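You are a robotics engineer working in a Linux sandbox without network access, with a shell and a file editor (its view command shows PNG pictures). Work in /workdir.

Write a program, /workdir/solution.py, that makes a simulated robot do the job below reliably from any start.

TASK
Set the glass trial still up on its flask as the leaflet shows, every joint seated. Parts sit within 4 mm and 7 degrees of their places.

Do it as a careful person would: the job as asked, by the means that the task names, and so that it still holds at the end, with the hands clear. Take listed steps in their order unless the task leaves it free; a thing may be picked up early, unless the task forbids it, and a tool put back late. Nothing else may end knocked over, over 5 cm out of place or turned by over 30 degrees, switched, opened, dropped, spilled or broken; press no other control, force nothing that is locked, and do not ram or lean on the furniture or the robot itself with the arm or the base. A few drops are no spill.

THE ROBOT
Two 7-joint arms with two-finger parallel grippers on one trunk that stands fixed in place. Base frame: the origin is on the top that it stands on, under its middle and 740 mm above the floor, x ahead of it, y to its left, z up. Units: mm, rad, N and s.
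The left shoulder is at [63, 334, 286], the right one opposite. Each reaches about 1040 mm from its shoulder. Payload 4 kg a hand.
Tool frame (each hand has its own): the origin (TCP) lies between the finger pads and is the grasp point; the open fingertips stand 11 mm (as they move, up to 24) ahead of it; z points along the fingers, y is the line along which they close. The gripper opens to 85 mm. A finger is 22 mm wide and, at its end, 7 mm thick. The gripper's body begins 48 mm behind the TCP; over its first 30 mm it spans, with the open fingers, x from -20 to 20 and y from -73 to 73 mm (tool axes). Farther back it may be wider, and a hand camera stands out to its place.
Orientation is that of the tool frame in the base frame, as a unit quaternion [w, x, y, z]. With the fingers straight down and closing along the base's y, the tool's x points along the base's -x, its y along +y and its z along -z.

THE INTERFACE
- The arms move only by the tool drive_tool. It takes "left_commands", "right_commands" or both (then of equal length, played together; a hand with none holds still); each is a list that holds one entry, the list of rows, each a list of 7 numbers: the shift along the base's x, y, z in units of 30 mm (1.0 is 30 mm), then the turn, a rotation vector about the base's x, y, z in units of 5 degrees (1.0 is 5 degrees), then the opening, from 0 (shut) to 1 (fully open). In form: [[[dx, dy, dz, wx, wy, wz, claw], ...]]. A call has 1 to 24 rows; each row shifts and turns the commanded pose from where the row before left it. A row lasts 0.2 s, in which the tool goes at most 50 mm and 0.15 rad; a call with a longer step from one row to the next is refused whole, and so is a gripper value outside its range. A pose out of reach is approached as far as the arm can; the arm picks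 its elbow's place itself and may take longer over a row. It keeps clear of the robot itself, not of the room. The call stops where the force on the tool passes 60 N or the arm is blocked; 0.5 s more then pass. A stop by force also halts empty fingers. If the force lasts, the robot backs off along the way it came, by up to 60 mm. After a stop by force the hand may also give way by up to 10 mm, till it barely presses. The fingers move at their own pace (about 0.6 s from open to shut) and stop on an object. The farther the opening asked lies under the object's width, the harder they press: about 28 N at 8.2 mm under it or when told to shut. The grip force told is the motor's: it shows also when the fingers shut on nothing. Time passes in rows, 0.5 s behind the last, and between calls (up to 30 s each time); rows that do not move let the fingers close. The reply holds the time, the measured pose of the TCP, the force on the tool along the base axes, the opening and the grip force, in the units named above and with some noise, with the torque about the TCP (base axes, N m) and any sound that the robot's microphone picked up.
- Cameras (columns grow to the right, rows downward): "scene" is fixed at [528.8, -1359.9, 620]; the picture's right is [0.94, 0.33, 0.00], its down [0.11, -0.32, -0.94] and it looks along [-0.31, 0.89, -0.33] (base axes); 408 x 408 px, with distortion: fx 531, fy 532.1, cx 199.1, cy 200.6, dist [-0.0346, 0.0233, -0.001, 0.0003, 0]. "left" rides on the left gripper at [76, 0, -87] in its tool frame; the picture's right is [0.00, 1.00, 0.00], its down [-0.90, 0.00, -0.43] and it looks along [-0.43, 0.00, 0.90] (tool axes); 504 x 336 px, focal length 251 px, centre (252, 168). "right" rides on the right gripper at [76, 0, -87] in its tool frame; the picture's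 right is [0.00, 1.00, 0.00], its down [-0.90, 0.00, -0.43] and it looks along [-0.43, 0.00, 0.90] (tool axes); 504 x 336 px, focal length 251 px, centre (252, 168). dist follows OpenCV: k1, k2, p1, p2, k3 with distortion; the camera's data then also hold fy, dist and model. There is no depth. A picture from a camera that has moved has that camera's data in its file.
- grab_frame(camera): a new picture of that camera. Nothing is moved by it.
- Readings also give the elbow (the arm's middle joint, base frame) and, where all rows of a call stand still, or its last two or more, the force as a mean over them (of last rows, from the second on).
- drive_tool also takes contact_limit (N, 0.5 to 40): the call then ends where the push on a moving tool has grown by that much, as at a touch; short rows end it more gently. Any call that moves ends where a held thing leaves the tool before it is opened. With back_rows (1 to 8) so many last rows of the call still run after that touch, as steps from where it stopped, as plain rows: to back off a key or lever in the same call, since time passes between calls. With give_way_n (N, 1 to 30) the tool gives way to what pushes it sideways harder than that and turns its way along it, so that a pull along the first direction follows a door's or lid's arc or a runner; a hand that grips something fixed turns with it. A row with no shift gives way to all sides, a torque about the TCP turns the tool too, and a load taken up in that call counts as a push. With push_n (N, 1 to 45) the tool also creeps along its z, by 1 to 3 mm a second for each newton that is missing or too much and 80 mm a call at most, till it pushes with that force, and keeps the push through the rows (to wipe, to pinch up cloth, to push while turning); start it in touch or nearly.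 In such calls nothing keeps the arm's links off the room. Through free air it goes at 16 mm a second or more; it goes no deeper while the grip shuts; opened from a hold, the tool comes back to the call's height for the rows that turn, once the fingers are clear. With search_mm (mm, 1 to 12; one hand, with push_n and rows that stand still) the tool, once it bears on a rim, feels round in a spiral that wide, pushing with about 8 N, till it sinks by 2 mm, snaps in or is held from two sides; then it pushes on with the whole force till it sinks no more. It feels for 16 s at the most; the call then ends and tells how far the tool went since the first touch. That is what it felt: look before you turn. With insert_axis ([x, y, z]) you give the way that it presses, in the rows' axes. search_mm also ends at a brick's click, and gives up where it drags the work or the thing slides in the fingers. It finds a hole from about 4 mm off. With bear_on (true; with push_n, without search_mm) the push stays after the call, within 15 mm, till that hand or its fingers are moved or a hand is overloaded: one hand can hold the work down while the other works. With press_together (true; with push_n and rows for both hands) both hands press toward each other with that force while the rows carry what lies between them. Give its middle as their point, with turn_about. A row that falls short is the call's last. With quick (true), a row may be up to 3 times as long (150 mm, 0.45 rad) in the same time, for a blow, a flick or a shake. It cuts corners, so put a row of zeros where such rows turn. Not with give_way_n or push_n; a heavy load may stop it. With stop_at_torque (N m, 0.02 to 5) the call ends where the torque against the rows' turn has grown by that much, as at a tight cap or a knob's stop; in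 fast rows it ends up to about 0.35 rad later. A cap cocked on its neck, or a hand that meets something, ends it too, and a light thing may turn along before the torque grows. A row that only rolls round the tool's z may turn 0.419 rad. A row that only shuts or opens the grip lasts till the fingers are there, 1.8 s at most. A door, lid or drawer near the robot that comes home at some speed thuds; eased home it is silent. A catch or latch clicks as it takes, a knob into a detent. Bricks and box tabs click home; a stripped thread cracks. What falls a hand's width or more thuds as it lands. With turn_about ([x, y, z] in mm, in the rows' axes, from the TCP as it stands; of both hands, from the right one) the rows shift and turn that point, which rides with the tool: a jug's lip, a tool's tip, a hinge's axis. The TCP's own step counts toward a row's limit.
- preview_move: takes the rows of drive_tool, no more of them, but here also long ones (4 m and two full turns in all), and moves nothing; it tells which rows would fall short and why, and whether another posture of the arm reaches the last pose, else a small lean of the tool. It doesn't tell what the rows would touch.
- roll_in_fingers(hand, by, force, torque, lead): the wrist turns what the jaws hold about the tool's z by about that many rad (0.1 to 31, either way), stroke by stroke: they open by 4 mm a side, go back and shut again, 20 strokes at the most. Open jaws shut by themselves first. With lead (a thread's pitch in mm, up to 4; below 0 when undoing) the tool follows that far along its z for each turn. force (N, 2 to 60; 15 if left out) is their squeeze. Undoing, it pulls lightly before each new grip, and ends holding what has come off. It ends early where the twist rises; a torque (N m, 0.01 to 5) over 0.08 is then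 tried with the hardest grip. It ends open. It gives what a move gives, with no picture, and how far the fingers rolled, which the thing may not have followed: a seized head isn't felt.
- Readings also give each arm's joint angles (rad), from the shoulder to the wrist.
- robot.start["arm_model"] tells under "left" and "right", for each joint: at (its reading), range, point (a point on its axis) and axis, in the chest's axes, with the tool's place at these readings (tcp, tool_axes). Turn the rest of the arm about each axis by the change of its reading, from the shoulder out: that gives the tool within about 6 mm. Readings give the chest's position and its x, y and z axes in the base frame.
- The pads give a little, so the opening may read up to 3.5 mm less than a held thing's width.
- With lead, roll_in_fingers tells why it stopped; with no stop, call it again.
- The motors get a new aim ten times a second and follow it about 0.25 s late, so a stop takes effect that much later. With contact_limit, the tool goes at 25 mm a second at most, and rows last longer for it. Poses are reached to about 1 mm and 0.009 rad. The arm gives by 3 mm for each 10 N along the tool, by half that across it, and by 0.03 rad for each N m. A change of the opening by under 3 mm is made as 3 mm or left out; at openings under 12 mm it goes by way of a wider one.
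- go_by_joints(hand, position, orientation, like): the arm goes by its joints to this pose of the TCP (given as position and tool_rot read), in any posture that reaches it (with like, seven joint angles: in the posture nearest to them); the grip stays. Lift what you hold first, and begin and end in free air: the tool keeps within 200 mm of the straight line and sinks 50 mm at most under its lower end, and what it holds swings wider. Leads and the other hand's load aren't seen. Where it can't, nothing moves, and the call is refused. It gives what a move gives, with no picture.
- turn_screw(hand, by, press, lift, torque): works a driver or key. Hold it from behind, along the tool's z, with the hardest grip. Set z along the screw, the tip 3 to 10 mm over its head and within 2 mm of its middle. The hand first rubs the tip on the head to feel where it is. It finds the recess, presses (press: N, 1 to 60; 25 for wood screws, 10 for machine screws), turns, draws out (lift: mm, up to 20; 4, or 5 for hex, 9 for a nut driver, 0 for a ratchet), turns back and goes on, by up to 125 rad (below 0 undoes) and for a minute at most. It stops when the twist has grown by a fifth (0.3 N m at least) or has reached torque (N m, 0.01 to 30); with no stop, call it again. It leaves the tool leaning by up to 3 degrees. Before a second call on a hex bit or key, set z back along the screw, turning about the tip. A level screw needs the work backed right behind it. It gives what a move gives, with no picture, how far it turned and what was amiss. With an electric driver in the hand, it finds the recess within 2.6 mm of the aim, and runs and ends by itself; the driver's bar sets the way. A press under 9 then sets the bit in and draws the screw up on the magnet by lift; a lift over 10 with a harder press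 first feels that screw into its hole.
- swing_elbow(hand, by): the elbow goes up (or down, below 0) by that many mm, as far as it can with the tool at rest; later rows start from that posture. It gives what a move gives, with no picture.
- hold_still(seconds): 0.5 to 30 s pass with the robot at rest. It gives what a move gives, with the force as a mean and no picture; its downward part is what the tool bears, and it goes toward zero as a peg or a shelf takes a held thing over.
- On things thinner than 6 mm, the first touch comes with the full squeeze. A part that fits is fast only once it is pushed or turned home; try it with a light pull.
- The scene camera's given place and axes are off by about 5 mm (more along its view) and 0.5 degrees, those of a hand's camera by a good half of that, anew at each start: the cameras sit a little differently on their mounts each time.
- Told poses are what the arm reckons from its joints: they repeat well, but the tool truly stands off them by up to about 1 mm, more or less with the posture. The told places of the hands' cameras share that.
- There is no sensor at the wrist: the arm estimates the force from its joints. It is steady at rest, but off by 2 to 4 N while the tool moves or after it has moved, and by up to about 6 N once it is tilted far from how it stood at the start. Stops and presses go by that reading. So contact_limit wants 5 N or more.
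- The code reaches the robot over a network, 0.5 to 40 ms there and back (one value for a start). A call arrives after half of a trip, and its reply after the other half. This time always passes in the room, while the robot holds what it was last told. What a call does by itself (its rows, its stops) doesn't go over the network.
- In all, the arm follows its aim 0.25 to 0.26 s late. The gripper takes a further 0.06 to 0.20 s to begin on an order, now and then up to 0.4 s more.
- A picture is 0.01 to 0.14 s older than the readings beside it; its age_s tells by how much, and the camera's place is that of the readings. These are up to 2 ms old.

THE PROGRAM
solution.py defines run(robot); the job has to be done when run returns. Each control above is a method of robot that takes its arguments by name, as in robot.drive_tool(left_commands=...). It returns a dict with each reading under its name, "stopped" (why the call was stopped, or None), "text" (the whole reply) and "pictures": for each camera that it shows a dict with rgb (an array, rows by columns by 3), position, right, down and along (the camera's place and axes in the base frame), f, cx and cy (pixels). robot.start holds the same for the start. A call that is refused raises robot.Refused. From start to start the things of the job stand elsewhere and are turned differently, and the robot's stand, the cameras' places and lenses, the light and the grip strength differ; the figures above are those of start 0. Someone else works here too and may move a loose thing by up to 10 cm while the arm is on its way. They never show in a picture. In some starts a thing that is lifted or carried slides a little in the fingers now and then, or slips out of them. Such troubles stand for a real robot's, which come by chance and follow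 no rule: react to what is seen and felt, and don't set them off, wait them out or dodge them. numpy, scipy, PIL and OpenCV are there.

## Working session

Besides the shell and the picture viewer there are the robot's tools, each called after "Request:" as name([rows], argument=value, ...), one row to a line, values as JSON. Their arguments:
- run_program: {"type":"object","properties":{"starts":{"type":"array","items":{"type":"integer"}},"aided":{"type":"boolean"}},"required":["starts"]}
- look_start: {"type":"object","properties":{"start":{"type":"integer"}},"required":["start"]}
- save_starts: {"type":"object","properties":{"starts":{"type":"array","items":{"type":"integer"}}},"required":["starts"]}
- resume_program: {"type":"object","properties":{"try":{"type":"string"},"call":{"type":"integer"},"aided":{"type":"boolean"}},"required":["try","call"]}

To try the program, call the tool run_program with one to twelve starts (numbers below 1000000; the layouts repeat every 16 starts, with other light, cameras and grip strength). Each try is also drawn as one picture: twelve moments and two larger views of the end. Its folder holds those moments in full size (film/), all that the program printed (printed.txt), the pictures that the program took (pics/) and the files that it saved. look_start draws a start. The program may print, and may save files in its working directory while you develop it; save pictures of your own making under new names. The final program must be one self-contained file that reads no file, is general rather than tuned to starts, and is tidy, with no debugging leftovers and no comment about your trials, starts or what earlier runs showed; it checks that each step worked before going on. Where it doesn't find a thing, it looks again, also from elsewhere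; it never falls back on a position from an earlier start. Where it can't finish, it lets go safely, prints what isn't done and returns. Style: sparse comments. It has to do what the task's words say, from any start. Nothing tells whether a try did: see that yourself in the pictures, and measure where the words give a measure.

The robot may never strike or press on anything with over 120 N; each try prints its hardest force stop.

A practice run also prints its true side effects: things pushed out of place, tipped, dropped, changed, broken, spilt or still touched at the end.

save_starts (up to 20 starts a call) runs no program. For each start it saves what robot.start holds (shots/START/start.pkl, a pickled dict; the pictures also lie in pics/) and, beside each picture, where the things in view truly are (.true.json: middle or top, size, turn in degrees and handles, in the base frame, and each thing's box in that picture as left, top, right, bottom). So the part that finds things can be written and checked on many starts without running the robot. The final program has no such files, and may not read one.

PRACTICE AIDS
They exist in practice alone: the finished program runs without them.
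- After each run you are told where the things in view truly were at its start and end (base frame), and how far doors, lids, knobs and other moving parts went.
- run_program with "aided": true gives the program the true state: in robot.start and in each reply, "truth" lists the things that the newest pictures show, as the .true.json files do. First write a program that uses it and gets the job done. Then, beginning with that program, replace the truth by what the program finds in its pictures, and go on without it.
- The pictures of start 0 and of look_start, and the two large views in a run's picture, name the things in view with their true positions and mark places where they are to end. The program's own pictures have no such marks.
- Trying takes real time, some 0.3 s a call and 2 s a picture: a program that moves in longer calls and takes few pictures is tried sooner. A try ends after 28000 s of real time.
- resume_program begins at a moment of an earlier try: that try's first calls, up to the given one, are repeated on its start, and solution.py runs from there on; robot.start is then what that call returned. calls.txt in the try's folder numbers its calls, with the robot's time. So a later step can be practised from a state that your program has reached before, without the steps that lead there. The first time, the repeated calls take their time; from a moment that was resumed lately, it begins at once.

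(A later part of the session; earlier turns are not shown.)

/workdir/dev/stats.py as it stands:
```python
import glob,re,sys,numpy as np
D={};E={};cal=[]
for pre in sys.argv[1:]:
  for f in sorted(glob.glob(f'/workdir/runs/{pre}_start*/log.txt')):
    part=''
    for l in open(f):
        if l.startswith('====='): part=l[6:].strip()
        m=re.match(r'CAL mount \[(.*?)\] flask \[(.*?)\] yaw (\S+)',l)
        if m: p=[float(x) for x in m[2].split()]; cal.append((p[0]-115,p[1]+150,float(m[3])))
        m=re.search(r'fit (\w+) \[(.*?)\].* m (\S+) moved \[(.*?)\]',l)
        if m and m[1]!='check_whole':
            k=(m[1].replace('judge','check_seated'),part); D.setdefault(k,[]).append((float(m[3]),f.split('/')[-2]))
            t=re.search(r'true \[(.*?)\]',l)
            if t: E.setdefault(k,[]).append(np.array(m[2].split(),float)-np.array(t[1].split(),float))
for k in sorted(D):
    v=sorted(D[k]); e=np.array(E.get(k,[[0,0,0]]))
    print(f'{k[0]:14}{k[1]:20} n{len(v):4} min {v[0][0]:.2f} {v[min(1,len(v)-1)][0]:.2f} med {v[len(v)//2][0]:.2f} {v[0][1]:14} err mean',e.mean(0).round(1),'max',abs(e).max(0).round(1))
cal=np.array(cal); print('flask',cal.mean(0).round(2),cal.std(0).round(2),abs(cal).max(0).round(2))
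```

Request:
run_program(starts=[60,61,62,63,64,65,66,67,68,69,70,71], aided=true)

```text
start 60: the program ran to its end; ended at 286 s after 232 calls; force stops 0; side effects: none; picture: runs/017_start60/film.png
truly, at the start (base frame, mm): packed column middle [165.0, 137.0, 66.0], turned 90.0 degrees; still head middle [171.0, -371.0, 68.0], turned 90.0 degrees; cold finger middle [165.0, 5.0, 51.0], turned 90.0 degrees; thermometer adapter middle [165.0, 71.0, 52.0], turned 90.0 degrees; thermometer middle [165.0, -502.0, 81.0], turned 90.0 degrees; feed funnel middle [166.0, -437.0, 76.0], turned 90.0 degrees; stopper middle [165.0, -305.0, 49.0], turned 90.0 degrees
truly, at the end (base frame, mm): packed column middle [115.0, -150.0, 156.0], turned 90.0 degrees; still head middle [122.0, -150.0, 214.0], turned 90.0 degrees; cold finger middle [116.0, -150.0, 257.0], turned 91.0 degrees; thermometer adapter middle [116.0, -190.0, 138.0], turned 89.0 degrees; thermometer middle [116.0, -190.0, 148.0], turned 90.0 degrees; feed funnel middle [117.0, -110.0, 162.0], turned 91.0 degrees; stopper middle [115.0, -111.0, 211.0], turned 88.0 degrees; trial still leaflet middle [-155.0, -345.0, 133.0], turned 78.0 degrees
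thermometer: its scale is turned by -25 degrees
thermometer: its scale is turned by 5 degrees
The still is set up.

start 61: the program ran to its end; ended at 279 s after 223 calls; force stops 0; side effects: none; picture: runs/017_start61/film.png
truly, at the start (base frame, mm): packed column middle [165.0, 137.0, 66.0], turned 90.0 degrees; still head middle [171.0, -371.0, 68.0], turned 90.0 degrees; cold finger middle [165.0, 5.0, 51.0], turned 90.0 degrees; thermometer adapter middle [165.0, 71.0, 52.0], turned 90.0 degrees; thermometer middle [165.0, -502.0, 81.0], turned 90.0 degrees; feed funnel middle [167.0, -437.0, 76.0], turned 90.0 degrees; stopper middle [165.0, -305.0, 49.0], turned 90.0 degrees
truly, at the end (base frame, mm): packed column middle [115.0, -150.0, 156.0], turned 90.0 degrees; still head middle [121.0, -151.0, 214.0], turned 90.0 degrees; cold finger middle [115.0, -150.0, 257.0], turned 90.0 degrees; thermometer adapter middle [115.0, -190.0, 138.0], turned 89.0 degrees; thermometer middle [114.0, -190.0, 148.0], turned 88.0 degrees; feed funnel middle [117.0, -110.0, 162.0], turned 89.0 degrees; stopper middle [115.0, -110.0, 211.0], turned 80.0 degrees; trial still leaflet middle [-182.0, -410.0, 133.0], turned 87.0 degrees
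thermometer: its scale is turned by 9 degrees
still head: it slid in the fingers
The still is set up.

start 62: the program ran to its end; ended at 262 s after 214 calls; force stops 0; side effects: none; picture: runs/017_start62/film.png
truly, at the start (base frame, mm): packed column middle [165.0, 137.0, 66.0], turned 90.0 degrees; still head middle [171.0, -371.0, 68.0], turned 90.0 degrees; cold finger middle [165.0, 5.0, 51.0], turned 90.0 degrees; thermometer adapter middle [165.0, 71.0, 52.0], turned 90.0 degrees; thermometer middle [165.0, -502.0, 81.0], turned 90.0 degrees; feed funnel middle [166.0, -437.0, 76.0], turned 90.0 degrees; stopper middle [165.0, -305.0, 49.0], turned 90.0 degrees
truly, at the end (base frame, mm): packed column middle [115.0, -150.0, 156.0], turned 90.0 degrees; still head middle [122.0, -150.0, 214.0], turned 90.0 degrees; cold finger middle [116.0, -150.0, 257.0], turned 89.0 degrees; thermometer adapter middle [115.0, -190.0, 138.0], turned 92.0 degrees; thermometer middle [115.0, -190.0, 148.0], turned 95.0 degrees; feed funnel middle [116.0, -110.0, 162.0], turned 91.0 degrees; stopper middle [115.0, -111.0, 211.0], turned 90.0 degrees; trial still leaflet middle [-166.0, -432.0, 133.0], turned 85.0 degrees
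thermometer: its scale is turned by -11 degrees
The still is set up.

start 63: the program ran to its end; ended at 308 s after 237 calls; force stops 0; side effects: none; picture: runs/017_start63/film.png
truly, at the start (base frame, mm): packed column middle [165.0, 137.0, 66.0], turned 90.0 degrees; still head middle [171.0, -371.0, 68.0], turned 90.0 degrees; cold finger middle [165.0, 5.0, 51.0], turned 90.0 degrees; thermometer adapter middle [165.0, 71.0, 52.0], turned 90.0 degrees; thermometer middle [165.0, -502.0, 81.0], turned 90.0 degrees; feed funnel middle [166.0, -437.0, 76.0], turned 90.0 degrees; stopper middle [165.0, -305.0, 49.0], turned 90.0 degrees
truly, at the end (base frame, mm): packed column middle [115.0, -150.0, 156.0], turned 90.0 degrees; still head middle [122.0, -150.0, 214.0], turned 90.0 degrees; cold finger middle [116.0, -150.0, 257.0], turned 91.0 degrees; thermometer adapter middle [116.0, -190.0, 138.0], turned 93.0 degrees; thermometer middle [116.0, -190.0, 148.0], turned 94.0 degrees; feed funnel middle [117.0, -110.0, 162.0], turned 91.0 degrees; stopper middle [115.0, -110.0, 211.0], turned 90.0 degrees; trial still leaflet middle [-154.0, -407.0, 133.0], turned 90.0 degrees
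thermometer: INJECTED askew
thermometer: its scale is turned by -24 degrees
The still is set up.

start 64: the program ran to its end; ended at 266 s after 214 calls; force stops 0; side effects: none; picture: runs/017_start64/film.png
truly, at the start (base frame, mm): packed column middle [165.0, 137.0, 66.0], turned 90.0 degrees; still head middle [171.0, -371.0, 68.0], turned 90.0 degrees; cold finger middle [165.0, 5.0, 51.0], turned 90.0 degrees; thermometer adapter middle [165.0, 71.0, 52.0], turned 90.0 degrees; feed funnel middle [166.0, -437.0, 76.0], turned 90.0 degrees; stopper middle [165.0, -305.0, 49.0], turned 90.0 degrees
truly, at the end (base frame, mm): packed column middle [115.0, -150.0, 156.0], turned 90.0 degrees; still head middle [121.0, -150.0, 214.0], turned 90.0 degrees; cold finger middle [115.0, -150.0, 257.0], turned 90.0 degrees; thermometer adapter middle [114.0, -190.0, 138.0], turned 90.0 degrees; thermometer middle [114.0, -190.0, 148.0], turned 94.0 degrees; feed funnel middle [117.0, -110.0, 162.0], turned 92.0 degrees; stopper middle [115.0, -110.0, 211.0], turned 90.0 degrees; trial still leaflet middle [-173.0, -340.0, 133.0], turned 87.0 degrees
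thermometer: its scale is turned by -23 degrees
The still is set up.

start 65: the program ran to its end; ended at 330 s after 271 calls; force stops 0; side effects: none; picture: runs/017_start65/film.png
truly, at the start (base frame, mm): packed column middle [165.0, 137.0, 66.0], turned 90.0 degrees; still head middle [171.0, -371.0, 68.0], turned 90.0 degrees; cold finger middle [165.0, 5.0, 51.0], turned 90.0 degrees; thermometer adapter middle [165.0, 71.0, 52.0], turned 90.0 degrees; thermometer middle [165.0, -502.0, 81.0], turned 90.0 degrees; feed funnel middle [166.0, -437.0, 76.0], turned 90.0 degrees; stopper middle [165.0, -305.0, 49.0], turned 90.0 degrees
truly, at the end (base frame, mm): packed column middle [115.0, -150.0, 156.0], turned 90.0 degrees; still head middle [122.0, -150.0, 214.0], turned 90.0 degrees; cold finger middle [116.0, -150.0, 257.0], turned 90.0 degrees; thermometer adapter middle [115.0, -189.0, 138.0], turned 90.0 degrees; thermometer middle [115.0, -188.0, 148.0], turned 87.0 degrees; feed funnel middle [117.0, -110.0, 162.0], turned 90.0 degrees; stopper middle [116.0, -110.0, 211.0], turned 90.0 degrees; trial still leaflet middle [-160.0, -483.0, 133.0], turned 97.0 degrees
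thermometer: INJECTED askew
thermometer: its scale is turned by 37 degrees
thermometer: its scale is turned by 9 degrees
feed funnel: it slid in the fingers
still head: it slid in the fingers
The still is set up.

start 66: the program ran to its end; ended at 263 s after 214 calls; force stops 0; side effects: none; picture: runs/017_start66/film.png
truly, at the start (base frame, mm): packed column middle [165.0, 137.0, 66.0], turned 90.0 degrees; still head middle [171.0, -371.0, 68.0], turned 90.0 degrees; cold finger middle [165.0, 5.0, 51.0], turned 90.0 degrees; thermometer adapter middle [165.0, 71.0, 52.0], turned 90.0 degrees; stopper middle [165.0, -305.0, 49.0], turned 90.0 degrees
truly, at the end (base frame, mm): packed column middle [115.0, -150.0, 156.0], turned 89.0 degrees; still head middle [121.0, -151.0, 214.0], turned 90.0 degrees; cold finger middle [115.0, -150.0, 257.0], turned 90.0 degrees; thermometer adapter middle [115.0, -190.0, 138.0], turned 90.0 degrees; thermometer middle [115.0, -190.0, 148.0], turned 86.0 degrees; feed funnel middle [117.0, -110.0, 162.0], turned 91.0 degrees; stopper middle [115.0, -110.0, 211.0], turned 90.0 degrees; trial still leaflet middle [-162.0, -324.0, 133.0], turned 86.0 degrees
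thermometer: its scale is turned by 24 degrees
The still is set up.

start 67: the program ran to its end; ended at 300 s after 237 calls; force stops 0; side effects: none; picture: runs/017_start67/film.png
truly, at the start (base frame, mm): packed column middle [165.0, 137.0, 66.0], turned 90.0 degrees; still head middle [171.0, -371.0, 68.0], turned 90.0 degrees; cold finger middle [165.0, 5.0, 51.0], turned 90.0 degrees; thermometer adapter middle [165.0, 71.0, 52.0], turned 90.0 degrees; feed funnel middle [167.0, -437.0, 76.0], turned 90.0 degrees; stopper middle [165.0, -305.0, 49.0], turned 90.0 degrees
truly, at the end (base frame, mm): packed column middle [115.0, -150.0, 156.0], turned 91.0 degrees; still head middle [122.0, -150.0, 214.0], turned 90.0 degrees; cold finger middle [116.0, -150.0, 257.0], turned 90.0 degrees; thermometer adapter middle [115.0, -191.0, 138.0], turned 90.0 degrees; thermometer middle [115.0, -192.0, 148.0], turned 86.0 degrees; feed funnel middle [117.0, -110.0, 162.0], turned 89.0 degrees; stopper middle [115.0, -111.0, 211.0], turned 90.0 degrees; trial still leaflet middle [-149.0, -338.0, 133.0], turned 102.0 degrees
thermometer: INJECTED askew
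thermometer: its scale is turned by 31 degrees
The still is set up.

start 68: the program ran to its end; ended at 275 s after 230 calls; force stops 0; side effects: none; picture: runs/017_start68/film.png
truly, at the start (base frame, mm): packed column middle [165.0, 137.0, 66.0], turned 90.0 degrees; still head middle [171.0, -371.0, 68.0], turned 90.0 degrees; cold finger middle [165.0, 5.0, 51.0], turned 90.0 degrees; thermometer adapter middle [165.0, 71.0, 52.0], turned 90.0 degrees; thermometer middle [165.0, -502.0, 81.0], turned 90.0 degrees; feed funnel middle [166.0, -437.0, 76.0], turned 90.0 degrees; stopper middle [165.0, -305.0, 49.0], turned 90.0 degrees
truly, at the end (base frame, mm): packed column middle [115.0, -150.0, 156.0], turned 90.0 degrees; still head middle [121.0, -151.0, 214.0], turned 90.0 degrees; cold finger middle [116.0, -150.0, 257.0], turned 90.0 degrees; thermometer adapter middle [116.0, -190.0, 138.0], turned 90.0 degrees; thermometer middle [115.0, -190.0, 148.0], turned 90.0 degrees; feed funnel middle [116.0, -110.0, 162.0], turned 90.0 degrees; stopper middle [115.0, -110.0, 211.0], turned 111.0 degrees; trial still leaflet middle [-154.0, -435.0, 133.0], turned 79.0 degrees
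thermometer adapter: it slid in the fingers
thermometer: its scale is turned by 7 degrees
feed funnel: it slid in the fingers
The still is set up.

start 69: the program ran to its end; ended at 300 s after 255 calls; force stops 0; side effects: none; picture: runs/017_start69/film.png
truly, at the start (base frame, mm): packed column middle [165.0, 137.0, 66.0], turned 90.0 degrees; still head middle [171.0, -371.0, 68.0], turned 90.0 degrees; cold finger middle [165.0, 5.0, 51.0], turned 90.0 degrees; thermometer adapter middle [165.0, 71.0, 52.0], turned 90.0 degrees; thermometer middle [165.0, -502.0, 81.0], turned 90.0 degrees; feed funnel middle [167.0, -437.0, 76.0], turned 90.0 degrees; stopper middle [165.0, -305.0, 49.0], turned 90.0 degrees
truly, at the end (base frame, mm): packed column middle [115.0, -150.0, 156.0], turned 90.0 degrees; still head middle [121.0, -150.0, 214.0], turned 90.0 degrees; cold finger middle [115.0, -149.0, 257.0], turned 90.0 degrees; thermometer adapter middle [115.0, -190.0, 138.0], turned 90.0 degrees; thermometer middle [115.0, -191.0, 148.0], turned 89.0 degrees; feed funnel middle [117.0, -110.0, 162.0], turned 91.0 degrees; stopper middle [115.0, -110.0, 211.0], turned 90.0 degrees; trial still leaflet middle [-166.0, -361.0, 133.0], turned 85.0 degrees
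thermometer: its scale is turned by -11 degrees
feed funnel: it slid in the fingers
packed column: it slid in the fingers
cold finger: it sits askew
The still is set up.

start 70: the program ran to its end; ended at 262 s after 214 calls; force stops 0; side effects: none; picture: runs/017_start70/film.png
truly, at the start (base frame, mm): packed column middle [165.0, 137.0, 66.0], turned 90.0 degrees; still head middle [171.0, -371.0, 68.0], turned 90.0 degrees; cold finger middle [165.0, 5.0, 51.0], turned 90.0 degrees; thermometer adapter middle [165.0, 71.0, 52.0], turned 90.0 degrees; thermometer middle [165.0, -502.0, 81.0], turned 90.0 degrees; feed funnel middle [166.0, -437.0, 76.0], turned 90.0 degrees; stopper middle [165.0, -305.0, 49.0], turned 90.0 degrees; trial still leaflet middle [-112.0, -494.0, 133.0], turned 86.0 degrees
truly, at the end (base frame, mm): packed column middle [115.0, -150.0, 156.0], turned 90.0 degrees; still head middle [121.0, -150.0, 214.0], turned 90.0 degrees; cold finger middle [115.0, -150.0, 257.0], turned 91.0 degrees; thermometer adapter middle [116.0, -191.0, 138.0], turned 86.0 degrees; thermometer middle [116.0, -191.0, 148.0], turned 87.0 degrees; feed funnel middle [116.0, -110.0, 162.0], turned 90.0 degrees; stopper middle [115.0, -111.0, 211.0], turned 90.0 degrees; trial still leaflet middle [-112.0, -494.0, 133.0], turned 86.0 degrees
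thermometer: its scale is turned by 13 degrees
The still is set up.

start 71: the program ran to its end; ended at 298 s after 237 calls; force stops 0; side effects: none; picture: runs/017_start71/film.png
truly, at the start (base frame, mm): packed column middle [165.0, 137.0, 66.0], turned 90.0 degrees; still head middle [171.0, -371.0, 68.0], turned 90.0 degrees; cold finger middle [165.0, 5.0, 51.0], turned 90.0 degrees; thermometer adapter middle [165.0, 71.0, 52.0], turned 90.0 degrees; stopper middle [165.0, -305.0, 49.0], turned 90.0 degrees
truly, at the end (base frame, mm): packed column middle [115.0, -150.0, 156.0], turned 90.0 degrees; still head middle [121.0, -150.0, 214.0], turned 90.0 degrees; cold finger middle [115.0, -150.0, 257.0], turned 91.0 degrees; thermometer adapter middle [114.0, -191.0, 138.0], turned 90.0 degrees; thermometer middle [114.0, -191.0, 148.0], turned 91.0 degrees; feed funnel middle [117.0, -110.0, 162.0], turned 90.0 degrees; stopper middle [115.0, -110.0, 211.0], turned 90.0 degrees; trial still leaflet middle [-107.0, -441.0, 133.0], turned 88.0 degrees
thermometer: INJECTED askew
thermometer: its scale is turned by -24 degrees
The still is set up.
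```

```bash
cd /workdir; for s in 60 61 62 63 64 65 66 67 68 69 70 71; do echo -n "$s: "; grep -h "    scale" runs/017_start$s/log.txt | sed -E 's/ *scale (\S+) .* y(\S+) t.*/\1(true \2)/' | tr '\n' ' '; echo; done; grep -A24 -m1 "    scale" runs/017_start62/log.txt | cut -c1-170; python3 dev/stats.py 017 | grep -E "inspect|flask"
```

```text
60: -25(true -23) 5(true 5) -1(true 0) 
61: 9(true 8) -3(true -2) 
62: -11(true -10) 4(true 5) 
63: -24(true -23) 0(true 4) 
64: -23(true -19) 3(true 4) 
65: 37(true 43) 9(true 6) -4(true -3) 
66: 24(true 20) -1(true -4) 
67: 31(true 27) -4(true -4) 
68: 7(true 6) -1(true 0) 
69: -11(true -12) -2(true -1) 
70: 13(true 10) -3(true -3) 
71: -24(true -23) 2(true 1) 
    scale -11  | true [ 115. -190.  164.] y-10 t0
  #66 92s clear_out [93.7, -191.5, 268.0] F[4.0, 0.4, -0.9] w16.0
  #67 94s clear_out [240.2, -192.1, 267.5] F[2.2, 0.7, -0.8] w16.0
  #68 96s grasp [241.0, -191.4, 268.4] F[0.8, 0.2, 0.8] w27.9
  preview every row is in reach
  #70 98s grasp [134.0, -191.4, 269.2] F[2.4, 1.0, -1.5] w27.9
  #71 99s grasp [116.6, -187.9, 256.2] F[2.2, -0.1, -1.9] w27.9
  #72 PIC grasp
    fit grasp [ 114.5 -191.5  164. ] yaw -11.3 lean [0. 0.]  m 0.69 moved [0.1 0.5 0. ]  | true [ 115. -190.  164.] y-10 t0
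  #73 100s grasp [116.9, -187.8, 236.0] F[2.1, 0.4, -1.0] w27.9
  #74 102s grasp [117.3, -187.8, 206.1] F[1.3, -0.3, 0.6] w27.9
  #75 103s grasp [117.3, -187.8, 206.2] F[1.3, -0.5, 0.5] w5.7
  #76 104s turn_scale_to_front [117.1, -187.3, 206.2] F[2.7, -0.4, 0.0] w6.1
  #77 105s press [116.1, -186.8, 206.0] F[2.7, -0.4, 0.2] w6.1
  #78 106s release [116.3, -187.9, 206.2] F[2.7, -0.5, -0.3] w16.0
  #79 107s release [116.1, -187.0, 251.9] F[2.4, 1.1, -0.1] w16.0
  #80 108s clear_out [116.5, -187.8, 267.8] F[2.6, 1.2, -0.9] w16.0
  #81 110s clear_out [239.5, -187.9, 267.9] F[1.4, 0.1, 0.0] w16.0
  #82 112s turn_scale_to_front [94.6, -191.8, 244.2] F[3.3, 0.8, 0.5] w16.0
  #83 PIC turn_scale_to_front
    fit scale_spin [ 114.4 -191.4  164.6] yaw -0.3 lean [0.  0.2]  m 0.65 moved [0.  0.5 0.6]  | true [ 115. -190.  164.] y5 t0
    scale 4  | true [ 115. -190.  164.] y5 t0
===== feed funnel
  #84 113s clear_out [94.1, -191.3, 268.4] F[2.9, 0.3, 0.2] w16.0
  #85 114s clear_out [239.7, -191.7, 267.7] F[2.1, 0.9, -0.4] w16.0
find_flask                         n  48 min 0.13 0.13 med 0.68 017_start62    err mean [0. 0. 0.] max [0 0 0]
inspect       cold finger          n  13 min 0.43 0.45 med 0.51 017_start69    err mean [-0.5 -1.3 -1.1] max [1.2 2.7 1.9]
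inspect       feed funnel          n  15 min 0.56 0.56 med 0.58 017_start66    err mean [-0.7 -1.2 -1.2] max [1.5 3.9 2. ]
inspect       packed column        n  13 min 0.63 0.63 med 0.66 017_start69    err mean [-0.3 -0.6 -0.6] max [0.9 1.3 1.3]
inspect       still head           n  14 min 0.57 0.59 med 0.61 017_start69    err mean [ 1.4 -4.6 -0.3] max [2.2 5.8 0.9]
inspect       stopper              n  12 min 0.42 0.43 med 0.46 017_start71    err mean [-0.1 -0.2  0.1] max [0.9 0.9 0.7]
inspect       thermometer          n  16 min 0.52 0.53 med 0.54 017_start66    err mean [0.2 0.3 0.9] max [1.1 1.7 1.4]
inspect       thermometer adapter  n  13 min 0.45 0.47 med 0.50 017_start70    err mean [-0.2 -1.  -1.2] max [1.2 1.5 2.4]
flask [-0.05 -0.03  0.01] [0.37 0.4  0.18] [0.7 1.1 0.4]
```

```bash
cd /workdir && cp dev/core.py solution.py && wc -l solution.py && cat solution.py
```

```text
695 solution.py
"""Sets the trial still up on its flask, with the left arm and its hand camera. Units: mm and degrees."""
from contextlib import suppress
from dataclasses import dataclass, field
from itertools import product

import cv2
import numpy as np
from scipy.optimize import least_squares
from scipy.spatial.transform import Rotation


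class Trouble(Exception):
    pass


# Poses

def pose(position=(0, 0, 0), turn=(0, 0, 0)):
    """A 4 x 4 pose from a position and a rotation vector."""
    matrix = np.eye(4)
    matrix[:3, :3] = Rotation.from_rotvec(np.radians(turn)).as_matrix()
    matrix[:3, 3] = position
    return matrix


def upright(position=(0, 0, 0), yaw=0):
    return pose(position, (0, 0, yaw))


def tool_pose(position, yaw, tilt):
    """Fingers down, the camera looking along the yaw, and the fingers raised toward that way by the tilt."""
    return upright(position, yaw) @ pose(turn=(0, -tilt, 0)) @ np.diag([-1, 1, -1, 1])


def raised(matrix, by):
    return pose((0, 0, by)) @ matrix


def placed(matrix, position):
    return pose(position - matrix[:3, 3]) @ matrix


def apply(matrix, points):
    return np.asarray(points) @ matrix[:3, :3].T + matrix[:3, 3]


def distance(one, other, axes=3):
    return np.linalg.norm(one[:axes, 3] - other[:axes, 3])


def turn_of(matrix):
    return np.degrees(Rotation.from_matrix(matrix[:3, :3]).as_rotvec())


def yaw_of(matrix):
    return np.degrees(np.arctan2(-matrix[0, 1], matrix[1, 1]))


def wrap(angle, period=360):
    return (angle + period / 2) % period - period / 2


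# The glassware, as convex solids: each a colour and a cloud of points

WHITE, BLACK, RED, GREEN, BLUE, YELLOW, LIGHT_BLUE = range(7)
WORKING_YAW = -112.5


def rod(colour, start, start_radius, end, end_radius):
    across = np.linalg.svd(np.subtract(end, start)[None])[2][1:]
    angle = np.linspace(0, 2 * np.pi, 48, endpoint=False)
    circle = np.c_[np.cos(angle), np.sin(angle)] @ across
    return colour, np.r_[start + start_radius * circle, end + end_radius * circle]


def band(colour, low, low_radius, high, high_radius=None):
    return rod(colour, (0, 0, low), low_radius, (0, 0, high), high_radius or low_radius)


def block(colour, xs, ys, zs):
    return colour, np.array(list(product(xs, ys, zs)), float)


def rim(top):
    return [band(WHITE, top - 0.8, 13.1, top), band(BLACK, top - 0.01, 9.6, top)]


def moved(solids, matrix):
    return [(colour, apply(matrix, cloud)) for colour, cloud in solids]


@dataclass(eq=False)
class Part:
    """A part's frame has z along its axis, its origin under the collar and x toward the still's front."""
    name: str
    seat: object  # a neck of the flask, or the part that takes it
    crown: list
    height: float
    grip: float
    width: float
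    body: list = field(default_factory=lambda: COLLAR)
    stem: list = field(default_factory=lambda: CONE)
    length: float = 24
    marks: list = field(default_factory=list)  # what shows which way it faces
    rack: float = 50
    yaw: float = WORKING_YAW
    tilts: tuple = (0, 10, 20, 30, 40)

    @property
    def shown(self):
        return self.crown + self.body


LEFT_NECK, CENTRE_NECK, RIGHT_NECK = NECKS = (0, -40, 136), (0, 0, 140), (0, 40, 136)
CLAMPED_NECK = rim(140) + [band(RED, 118.5, 15, 125)]
SIDE_NECKS = moved(rim(0), pose(LEFT_NECK)) + moved(rim(0), pose(RIGHT_NECK))
CONTROL_BOX = [block(WHITE, (60, 89), (-43, 43), (1, 42))]
CONE = [band(WHITE, -24, 7.7, 0, 9.4)]
COLLAR = [band(WHITE, 0, 13.5, 4)]
BARB = [rod(BLUE, (0, 6, 30), 3.3, (0, 7.7, 37.6), 3.3), rod(BLUE, (0, 7.7, 37.6), 4.1, (0, 9.8, 45.4), 3.2),
        rod(LIGHT_BLUE, (0, 9.8, 45.4), 3.1, (0, 9.83, 45.5), 3.1)]
TICK_PITCH, TICK_END = 1.82, 20

ADAPTER = Part('thermometer adapter', LEFT_NECK, [band(RED, 14, 11, 28)], height=28, grip=26, width=21)
THERMOMETER = Part('thermometer', ADAPTER, [band(YELLOW, 12, 3, 61), band(BLACK, 0, 6.5, 12)],
                   height=62, grip=36, width=6, body=[], stem=[band(YELLOW, -82, 3, 0), band(RED, -93, 3, -82)],
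                   length=94, rack=97, tilts=(36, 30, 44))
FUNNEL = Part('feed funnel', RIGHT_NECK, rim(76), height=76, grip=65, width=24,
              marks=[block(BLUE, (10.4, 17.7), (-2, 2), (6.7, 23))], tilts=(25, 35, 15))
STOPPER = Part('stopper', FUNNEL, [band(GREEN, 6, 10, 21)], height=21, grip=24, width=21, tilts=(15, 25, 5, 35))
COLUMN = Part('packed column', CENTRE_NECK, rim(56), height=56, grip=48, width=24)
HEAD = Part('still head', COLUMN, rim(60), height=60, grip=55, width=24,
            body=[band(YELLOW, 13, 16, 16, 18.3)], stem=COLLAR + CONE,
            marks=[rod(BLACK, (17.6, 0, 27.8), 3.7, (29.7, 0, 32.6), 3.7)], yaw=WORKING_YAW - 45, tilts=(20, 30, 40))
COLD_FINGER = Part('cold finger', HEAD, [band(BLUE, 19.7, 12, 30.3)], height=46, grip=29, width=24,
                   stem=CONE + [band(WHITE, -43, 4.5, -24)], length=44, marks=BARB + moved(BARB, upright(yaw=180)))
LEAFLET_ORDER = [ADAPTER, THERMOMETER, FUNNEL, STOPPER, COLUMN, HEAD, COLD_FINGER]


# Seeing

SEEN, FAINT = 0.36, 0.27


class View:
    def __init__(self, picture, mount):
        r, g, b = np.asarray(picture['rgb'], np.float32).transpose(2, 0, 1)
        tints = [r - g - abs(g - b), g - np.maximum(r, b), b - np.maximum(r, g), np.minimum(r, g) - b]
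        self.layers = [(r + g + b) / 3, -(r + g + b) / 3, *np.maximum(tints, 0), np.clip(4 * tints[2] - 20, 0, b)]
        self.size = np.array(r.shape[::-1])
        self.told = np.eye(4)
        self.told[:3] = np.array([picture[k] for k in ('right', 'down', 'along', 'position')]).T
        self.focal, self.centre = picture['f'], np.array([picture['cx'], picture['cy']])
        self.camera = self.told @ mount
        self.slopes = {}

    def pixels(self, points):
        local = (points - self.camera[:3, 3]) @ self.camera[:3, :3]
        return self.focal * local[..., :2] / np.maximum(local[..., 2:], 1) + self.centre

    def shows(self, points):
        """Whether the points lie in the part of the picture that the fingers never cover."""
        flat = self.pixels(points) / self.size
        return ((flat > 0.03) & (flat < (0.97, 0.6))).all()

    def outline(self, solids, where):
        """Points on the solids' visible outline, with their inward directions in the picture and their colours."""
        shapes = []
        for colour, cloud in moved(solids, where):
            flat = self.pixels(cloud)
            order = cv2.convexHull(flat.astype(np.float32), returnPoints=False)[:, 0]
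            sides = flat[np.roll(order, -1)] - flat[order]
            length = np.linalg.norm(sides, axis=1) + 1e-6
            inward = sides[:, ::-1] * (-1, 1) / length[:, None]
            ends = np.cumsum(length)
            along = np.arange(0, ends[-1], max(1.5, ends[-1] / 120))
            k = np.searchsorted(ends, along)
            rest = ((ends[k] - along) / length[k])[:, None]
            points = rest * cloud[order[k]] + (1 - rest) * cloud[np.roll(order, -1)[k]]
            depth = np.linalg.norm(cloud.mean(0) - self.camera[:3, 3])
            shapes.append((colour, depth, points, inward[k], inward, (inward * flat[order]).sum(1)))
        found = []
        for colour, depth, points, normals, _, _ in shapes:
            shown = np.ones(len(points), bool)
            for other_colour, other_depth, other, _, inward, bounds in shapes:
                if other is not points and (other_colour == colour or other_depth < depth - 1):
                    shown &= (self.pixels(points) @ inward.T < bounds - 1).any(1)
            found.append((points[shown], normals[shown], np.full(shown.sum(), colour)))
        return [np.concatenate(column) for column in zip(*found)]

    def match(self, points, inward, colours, blur):
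        """For each set of outline points, the mean strength (up to 1) of the edges under them."""
        if blur not in self.slopes:
            soft = [cv2.GaussianBlur(layer, (0, 0), blur) * float(np.hypot(blur, 1) / 8) for layer in self.layers]
            self.slopes[blur] = np.vstack([np.dstack([cv2.Sobel(s, -1, 1, 0), cv2.Sobel(s, -1, 0, 1)]) for s in soft])
        flat = np.clip(self.pixels(points), 0, self.size - 1)
        flat[..., 1] += colours * self.size[1]
        slope = cv2.remap(self.slopes[blur], flat.astype(np.float32), None, cv2.INTER_LINEAR)
        step = slope[..., 0] * inward[:, 0] + slope[..., 1] * inward[:, 1]
        return (step / (abs(step) + 12)).mean(-1)


def fit(views, solids, guess, spread, pivot=0):
    """The pose near the guess whose outline lies best on the pictures' edges, and its match.

    The spread is the guess's doubt along and about its own axes; it turns about the pivot's height.
    """
    random = np.random.default_rng(0)
    spread = np.array(spread, float)
    free = np.flatnonzero(spread)
    solids = moved(solids, pose((0, 0, -pivot)))
    base = best = guess @ pose((0, 0, pivot))
    mean, cov = np.zeros(len(free)), np.eye(len(free))
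    for blur, counts in ((2.0, (1200, 400, 400, 400)), (1.2, (300,) * 4), (0.7, (300,) * 4)):
        outlines = [view.outline(solids, best) for view in views]
        cov = cov + np.diag(np.minimum(1, 0.3 * blur / spread[free]) ** 2)
        for count in counts:
            draws = np.r_[[mean], random.multivariate_normal(mean, cov, count)]
            moves = np.zeros((len(draws), 6))
            moves[:, free] = draws * spread[free]
            turns = base[:3, :3] @ Rotation.from_rotvec(np.radians(moves[:, 3:])).as_matrix() @ best[:3, :3].T
            shifts = apply(base, moves[:, :3])[:, None]
            match = np.mean([view.match((points - best[:3, 3]) @ turns.transpose(0, 2, 1) + shifts, *rest, blur)
                             for view, (points, *rest) in zip(views, outlines)], 0)
            elite = np.argsort(0.002 * (draws ** 2).sum(1) - match)[:30]
            mean = draws[elite[:10]].mean(0)
            cov = 1.5 * (draws[elite] - mean).T @ (draws[elite] - mean) / len(elite)
        move = moves[elite[:10]].mean(0)
        best = base @ pose(move[:3], move[3:])
    return best @ pose((0, 0, -pivot)), match[elite[0]]


def fit_spin(views, solids, marks, where, span):
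    """Turns a pose about its own axis, by the span at most, till the marks lie on the pictures' edges."""
    def match(angle, blur):
        total = 0
        for view in views:
            points, *rest = view.outline(solids + marks, where @ upright(yaw=angle))
            total += len(points) * view.match(points[None], *rest, blur)[0]
        return total

    angles = np.arange(-span, span + 1, 3.0)
    rough = angles[np.argmax([match(angle, 1.2) for angle in angles])]
    angles = rough + np.arange(-4, 4.1, 0.5)
    matches = np.array([match(angle, 0.7) for angle in angles])
    return where @ upright(yaw=np.average(angles, weights=np.exp(matches - matches.max())))


def scale_spin(view, seat):
    """How far the thermometer is turned in its seat, from where round the stem its short ticks end."""
    where, _ = fit([view], THERMOMETER.crown, seat, (0, 2, 2, 1, 0, 0), THERMOMETER.grip)
    spins, heights = np.arange(-45, 46), np.arange(18, 54, 0.2)
    angle, height = np.meshgrid(np.radians(spins + TICK_END), heights)
    flat = view.pixels(apply(where, np.dstack([3 * np.cos(angle), 3 * np.sin(angle), height])))
    shade = cv2.remap(view.layers[WHITE], flat.astype(np.float32), None, cv2.INTER_CUBIC)
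    ripple = abs(np.exp(2j * np.pi * heights / TICK_PITCH) @ (shade / shade.mean(0) - 1))
    return spins[8 + np.argmax(ripple[:-16] - ripple[16:])]


def search(views, solids, height, count=3):
    """The likeliest places on the bench of upright solids whose origin is at this height, each with its match."""
    tile = np.array(list(product(range(-24, 24, 3), range(-24, 24, 3), [0])), float)
    span = np.array([(0, 0, 0), (0, 0, max(cloud[:, 2].max() for _, cloud in solids))])
    peaks = []
    for middle in np.array(list(product(range(24, 360, 48), range(-720, 480, 48), [height])), float):
        scores = []
        for view in views:
            if view.shows(middle + span):
                points, *rest = view.outline(solids, pose(middle))
                scores.append(view.match(points[::2] + tile[:, None], *(r[::2] for r in rest), 1.2))
        if scores:
            score = np.sum(scores, 0) / (len(scores) + 0.3)
            peaks.append((score.max(), middle + tile[score.argmax()]))
    found = []
    for _, place in sorted(peaks, key=lambda peak: -peak[0])[:count]:
        seeing = [view for view in views if view.shows(place + span)] or views
        found.append(fit(seeing, solids, pose(place), (2, 2, 0, 0, 0, 0)))
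    return found


# Moving

PARKED_JOINTS = [0, -0.45, 1.3, 1.75, 0.45, 1.55, -1.0]
WORKING_JOINTS = [0.8, 0.15, 0, 1.7, 0, 1.3, -0.8]


def rows_between(start, end, claw, step=40, turn_step=7.5):
    shift, turn = end[:3, 3] - start[:3, 3], turn_of(end @ np.linalg.inv(start))
    count = int(np.ceil(max(np.linalg.norm(shift) / step, np.linalg.norm(turn) / turn_step, 1)))
    return [[float(value) for value in (*(shift / count / 30), *(turn / count / 5), claw)]] * count


class Hand:
    def __init__(self, robot):
        self.robot, self.reply = robot, robot.start
        self.aim, self.claw = self.tool, 1.0
        self.mount = np.eye(4)

    @property
    def tool(self):
        w, *xyz = self.reply['left_tool_rot']
        return pose(self.reply['left_position'], np.degrees(Rotation.from_quat([*xyz, w]).as_rotvec()))

    @property
    def width(self):
        return self.reply['left_gripper_width']

    def go_by_joints(self, side, target, like):
        *xyz, w = Rotation.from_matrix(target[:3, :3]).as_quat().tolist()
        goal = dict(hand=side, position=target[:3, 3].tolist(), orientation=[w, *xyz], like=like)
        up_and_aside = [0, 1 if side == 'left' else -1, 1, 0, 0, 0, 1]
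        for _ in range(4):
            with suppress(self.robot.Refused):
                self.reply = self.robot.go_by_joints(**goal)
                self.aim = self.tool
                if np.linalg.norm(target[:3, 3] - self.reply[f'{side}_position']) < 20:
                    return
            self.robot.drive_tool(**{f'{side}_commands': [[up_and_aside] * 2]})
        raise Trouble(f'the {side} arm found no way to its place')

    def park_other_arm(self):
        start = self.robot.start
        model = start['arm_model']['right']
        chest, target = np.eye(4), np.eye(4)
        chest[:3] = np.c_[np.transpose(start['chest axes']), start['chest position']]
        target[:3] = np.c_[np.transpose(model['tool_axes']), model['tcp']]
        for angle, at, point, axis in list(zip(PARKED_JOINTS, model['at'], model['point'], model['axis']))[::-1]:
            target = pose(point, np.degrees(angle - at) * np.array(axis)) @ pose(np.negative(point)) @ target
        self.go_by_joints('right', chest @ target, PARKED_JOINTS)

    def drive(self, rows, **limits):
        for first in range(0, len(rows), 24):
            self.reply = self.robot.drive_tool(left_commands=[rows[first:first + 24]], **limits)
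< truncated lines 336-378 >
..., ((270, -380, 230), -135, 40)],
           [((300, -330, 240), -150, 30), ((300, -160, 270), -180, 25),
            ((300, 20, 270), -180, 25), ((280, 220, 290), -180, 15)]]


class Job:
    def __init__(self, robot):
        self.hand = Hand(robot)
        self.flask = None
        self.places = {}
        self.seated = set()
        self.holding = None
        self.hole = None
        self.held = None  # the held part's frame in the tool's, less its spin
        self.spin = 0
        self.misses = 0

    def seat_of(self, part):
        if isinstance(part.seat, Part):
            return upright(self.places[part.seat][:3, 3] + (0, 0, part.seat.height), yaw_of(self.flask))
        return self.flask @ pose(part.seat)

    def on_flask(self, where):
        return distance(where, self.flask, 2) < 60

    @property
    def ceiling(self):
        tops = [where[2, 3] + part.height for part, where in self.places.items() if self.on_flask(where)]
        return max(tops, default=CENTRE_NECK[2])

    @property
    def lane(self):
        """The x at which the hand travels along the bench, in front of the racks and the flask."""
        return self.flask[0, 3] + 125

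    def clear_out(self):
        """Brings the hand up and out to the lane."""
        hand = self.hand
        x, y, z = hand.aim[:3, 3]
        near_flask = distance(hand.aim, self.flask, 2) < 110
        height = max(z, self.ceiling + 42 if near_flask else 190)
        if height > z + 1:
            hand.try_move(raised(hand.aim, height - z), 20)
        if x < self.lane - 10:
            aside = 0 if near_flask else np.clip(self.flask[1, 3] - y, -50, 50)
            hand.try_move(placed(hand.aim, (self.lane, y + aside, height)))

    def survey(self, stations):
        self.hand.claw = 1.0
        return [self.hand.look_from(*station) for station in stations]

    def find_flask(self):
        """The camera is not calibrated yet, so each picture is searched by itself."""
        for stations in SURVEYS:
            views = self.survey(stations)
            finds = []
            for view in views:
                for where, _ in search([view], CLAMPED_NECK, 0, 1):
                    where = fit_spin([view], CLAMPED_NECK, SIDE_NECKS + CONTROL_BOX, where, 180)
                    finds.append(fit([view], CLAMPED_NECK + SIDE_NECKS, where, (3, 3, 3, 0, 0, 2)))
            where, match = max(finds, key=lambda find: find[1], default=(None, 0))
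            if match > SEEN and self.calibrate(upright((*where[:2, 3], 0), yaw_of(where))):
                return views
        raise Trouble('the flask was not found')

    def calibrate(self, flask):
        """Finds the flask's exact place and the camera's seat on its mount from the necks, seen from four sides."""
        views = [self.hand.look_from(apply(flask, CENTRE_NECK) + (0, 0, height), yaw, tilt) for height, yaw, tilt
                 in ((55, WORKING_YAW, 25), (65, WORKING_YAW, 0), (55, -180, 20), (65, -230, 0))]

        def misfit(x):
            errors = []
            for view in views:
                view.camera = view.told @ pose(x[:3], x[3:6])
            for view, neck, pixel in sightings:
                errors.extend(view.pixels(apply(flask @ upright(x[6:9], x[9]), neck)) - pixel)
            return np.r_[errors, x / (3, 3, 6, 0.3, 0.3, 0.3, 20, 20, 0.5, 20)]

        for doubt in ((7, 7, 5, 0, 0, 3), (4, 4, 2, 0, 0, 2)):
            sightings = []
            for view in views:
                rough, _ = fit([view], CLAMPED_NECK + SIDE_NECKS, flask, doubt)
                for neck in NECKS:
                    where, match = fit([view], rim(0), rough @ pose(neck), (1.5, 1.5, 0, 0, 0, 0))
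                    if match > SEEN:
                        sightings.append((view, neck, view.pixels(where[:3, 3])))
            x = least_squares(misfit, np.zeros(10), loss='cauchy').x
            agreeing = (abs(misfit(x)[:-10]).reshape(-1, 2).max(1) < 1.5).sum()
            flask = upright((*apply(flask, x[6:9])[:2], 0), yaw_of(flask) + x[9])
        self.hand.mount, self.flask = pose(x[:3], x[3:6]), flask
        return agreeing >= 8

    def find_parts(self, views):
        for view in views:
            view.camera = view.told @ self.hand.mount
        finds = [(match, part, where) for part in LEAFLET_ORDER if part not in self.places
                 for where, match in search(views, part.shown, part.rack)]
        for match, part, where in sorted(finds, key=lambda find: -find[0]):
            taken = any(distance(where, other, 2) < 25 for other in self.places.values())
            if match > SEEN and part not in self.places and not taken and not self.on_flask(where):
                where = where @ upright(yaw=yaw_of(self.flask))
                if part.marks:
                    near = [view for view in views if view.shows(where[:3, 3])]
                    where = fit_spin(near, part.shown, part.marks, where, 90 if part is COLD_FINGER else 180)
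                self.places[part] = where

    def locate(self, part):
        for stations in SURVEYS:
            if part not in self.places:
                self.clear_out()
                self.find_parts(self.survey(stations))
        if part not in self.places:
            raise Trouble(f'the {part.name} was not found')

    def grasp_pose(self, part, yaw, tilt):
        where = self.places[part]
        return tool_pose(apply(where, (0, 0, part.grip)), yaw_of(where) + yaw, tilt) @ pose((0, 0, -8))

    def choose_grasp(self, part):
        """The sockets have eight flats, so the yaw changes by eighths of a turn."""
        square = 45 * round(wrap(yaw_of(self.flask) - yaw_of(self.places[part])) / 45)
        for margin, turn, tilt in product((8, 0), (0, -45, 45, -90), part.tilts):
            grasp = self.grasp_pose(part, part.yaw + square + turn, tilt)
            around = [pose(np.multiply(margin, way)) @ grasp for way in ((-1, -1, 0), (-1, 1, 0), (0, 0, -1))]
            if self.hand.reaches([placed(grasp, self.hand.aim[:3, 3]), raised(grasp, part.length + 36), *around]):
                return part.yaw + square + turn, tilt
        raise Trouble('it is out of reach')

    def grasp(self, part):
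        hand = self.hand
        self.clear_out()
        x, y, _ = self.places[part][:3, 3]
        height = self.ceiling + 42 if self.on_flask(self.places[part]) else 200
        hand.claw = (part.width + 22) / 85
        hand.try_move(tool_pose((self.lane, max(y, self.flask[1, 3] - 140), height), WORKING_YAW, 0))
        choice = self.choose_grasp(part)
        above = raised(self.grasp_pose(part, *choice), 50)
        if above[2, 3] < height - 10:
            hand.try_move(placed(above, (x + 20, y + np.clip(hand.aim[1, 3] - y, -40, 40), height)))
        hand.move(above)
        view = hand.look()
        where, match = fit([view], part.shown, self.places[part], (3, 3, 0, 0, 0, 0))
        if match < SEEN:
            del self.places[part]
            raise Trouble('it is not where it was seen')
        if part.marks:
            where = fit_spin([view], part.shown, part.marks, where, 9)
        self.places[part] = where
        target = self.grasp_pose(part, *choice)
        hand.move(raised(target, 30))
        if not hand.try_move(target, 10, contact_limit=10):
            raise Trouble('the fingers met something on the way down')
        hand.set_opening(0)
        if abs(hand.width - part.width) > 3:
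            hand.set_opening(part.width + 22)
            raise Trouble('the grip is not right')
        self.holding, self.misses = part, 0
        self.spin = wrap(yaw_of(where) - yaw_of(hand.tool))
        self.held = np.linalg.inv(hand.tool) @ where @ upright(yaw=-self.spin)
        self.held[1, 3] = 0
        if not self.on_flask(where):
            self.hole = where
        del self.places[part]

    def release(self, socket):
        hand, part = self.hand, self.holding
        hand.press()
        hand.set_opening(part.width + 10)
        self.holding = None
        self.places[part] = socket
        hand.try_move(raised(hand.aim, 45), 15)

    def carry(self, target, step=40, **limits):
        """Moves the held part's frame to the target."""
        self.hand.try_move(target @ np.linalg.inv(self.held), step, **limits)
        if self.hand.width < self.holding.width - 3.5:
            self.holding = None
            raise Trouble('it slipped out of the fingers')

    def inspect(self):
        """Measures, over the bare bench, how the part sits in the fingers."""
        hand, part = self.hand, self.holding
        self.clear_out()
        spot = self.lane + 30 + 20 * (self.misses % 3), self.flask[1, 3] - 50, part.length + 115
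        self.carry(upright(spot, WORKING_YAW))
        view = hand.look()
        solids = part.shown + part.stem
        marks = moved(part.marks, upright(yaw=self.spin))
        where, match = fit([view], solids + marks, hand.tool @ self.held, (3, 0.8, 3, 1, 3, 0), part.grip)
        if match < FAINT:
            raise Trouble('it is not seen clearly in the fingers')
        self.held = np.linalg.inv(hand.tool) @ where
        if part.marks:
            turned = fit_spin([view], solids, part.marks, where @ upright(yaw=self.spin), 30)
            self.spin = wrap(yaw_of(turned) - yaw_of(where))
            off_flat = wrap(self.spin + WORKING_YAW, 45)
            if part is not COLD_FINGER and abs(off_flat) < 5:
                self.spin -= off_flat
        return self.crown_in_hand(view)

    def crown_in_hand(self, view):
        where, _ = fit([view], self.holding.crown, self.hand.tool @ self.held, (0, 1, 3, 0, 0, 0))
        return np.linalg.inv(self.hand.tool) @ where

    def insert(self, socket):
        hand, part = self.hand, self.holding
        crown = self.inspect()
        on_flask = self.on_flask(socket)
        seat = socket @ upright(yaw=WORKING_YAW if on_flask and not part.marks else -self.spin)
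        over = raised(seat, part.length + 14 + (self.ceiling - seat[2, 3] if on_flask else 40))
        self.carry(placed(over, (self.lane + 20, *over[1:3, 3])))
        self.carry(over)
        self.carry(raised(seat, part.length + 6), 20)
        if distance(self.crown_in_hand(hand.look()), crown) > 1.3:
            self.carry(over, 20)
            raise Trouble('it slid in the fingers')
        self.carry(raised(seat, -6), 5, contact_limit=8)
        height = (hand.tool @ self.held)[2, 3]
        if abs(height - seat[2, 3]) > 3:
            hand.try_move(raised(hand.aim, over[2, 3] - height), 10)
            raise Trouble('it did not go home')
        self.release(socket)

    def check_seated(self, part):
        hand, seat = self.hand, self.seat_of(part)
        views = [hand.look()]
        where, match = fit(views, part.crown, seat, (2, 2, 0, 0, 0, 0))
        if part.marks or match < SEEN:
            hand.try_move(raised(hand.aim, max(self.ceiling + 42 - hand.aim[2, 3], 0)))
            views.append(hand.look_from((*apply(seat, (30, 0, 0))[:2], hand.aim[2, 3]), yaw_of(seat) - 180, 25))
            where, match = fit(views, part.crown, seat, (2, 2, 0, 0, 0, 0))
        if match < FAINT:
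            del self.places[part]
            raise Trouble('it is not in its socket')
        if part.marks:
            where = fit_spin(views, part.shown, part.marks, where, 30)
        self.places[part] = where
        if distance(where, seat) > 3 or abs(wrap(yaw_of(where) - yaw_of(seat))) > 3.5:
            raise Trouble('it sits askew')

    def set_up(self, part):
        for _ in range(10):
            if not self.holding:
                self.locate(part)
            try:
                if self.holding and self.misses % 4 == 3:
                    self.insert(self.hole)  # back to the rack, for a fresh grip
                if not self.holding:
                    self.grasp(part)
                    self.hand.move(raised(self.hand.aim, part.length + 12), 10)
                self.insert(self.seat_of(part))
                self.check_seated(part)
                self.seated.add(part)
                return
            except Trouble as trouble:
                self.misses += 1
                print(f'{part.name}: {trouble}')
        raise Trouble(f'the {part.name} could not be seated')

    def turn_scale_to_front(self):
        """Twists the thermometer where it stands, since drawing it out could lift the adapter."""
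        hand, seat = self.hand, self.places[THERMOMETER]
        for _ in range(4):
            spin = scale_spin(hand.look_from(apply(seat, (-20, 0, 80)), yaw_of(seat) - 180, 40), seat)
            if abs(spin) <= 4:
                return
            print(f'thermometer: its scale is turned by {spin} degrees')
            self.places[THERMOMETER] = seat @ upright(yaw=spin)
            with suppress(Trouble):
                self.grasp(THERMOMETER)
                self.carry(hand.tool @ self.held @ upright(yaw=-spin))
                self.release(seat)
            self.places[THERMOMETER] = seat
            self.clear_out()
        self.seated.discard(THERMOMETER)

    def check_whole(self):
        """Looks from the front whether the top of each stack stands where seated joints put it."""
        self.clear_out()
        facing = yaw_of(self.flask) - 180
        views = self.survey([(apply(self.flask, (120, 40 * side, 280)), facing + 15 * side, 40) for side in (-1, 1)])
        for part in THERMOMETER, STOPPER, COLD_FINGER:
            seat = self.seat_of(part)
            where, match = fit(views, part.crown + part.marks, seat, (1, 2, 2, 0, 0, 0))
            if match < FAINT or distance(where, seat) > 4:
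                self.seated.discard(part)

    def let_go(self):
        """Puts a held part back in its rack, or failing that lays it on the bench, and draws the hand away."""
        hand = self.hand
        if self.holding:
            with suppress(Trouble):
                self.insert(self.hole)
        if self.holding:
            self.clear_out()
            leaning = tool_pose((self.lane + 30, self.flask[1, 3] + 150, hand.aim[2, 3]), WORKING_YAW, -45)
            hand.try_move(leaning)
            hand.try_move(placed(leaning, (*leaning[:2, 3], 30)), 10, contact_limit=8)
            hand.set_opening(50)
        if self.flask is not None:
            self.clear_out()


def run(robot):
    job = Job(robot)
    try:
        job.hand.park_other_arm()
        job.hand.go_by_joints('left', tool_pose(*SURVEYS[0][0]), WORKING_JOINTS)
        job.find_parts(job.find_flask())
        for part in LEAFLET_ORDER:
            job.set_up(part)
            if part is THERMOMETER:
                job.turn_scale_to_front()
        job.check_whole()
    except (Trouble, robot.Refused) as trouble:
        print(f'Stopped: {trouble}')
    with suppress(robot.Refused):
        job.let_go()
    missing = [part.name for part in LEAFLET_ORDER if part not in job.seated]
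    print('Not done: ' + ', '.join(missing) if missing else 'The still is set up.')
```

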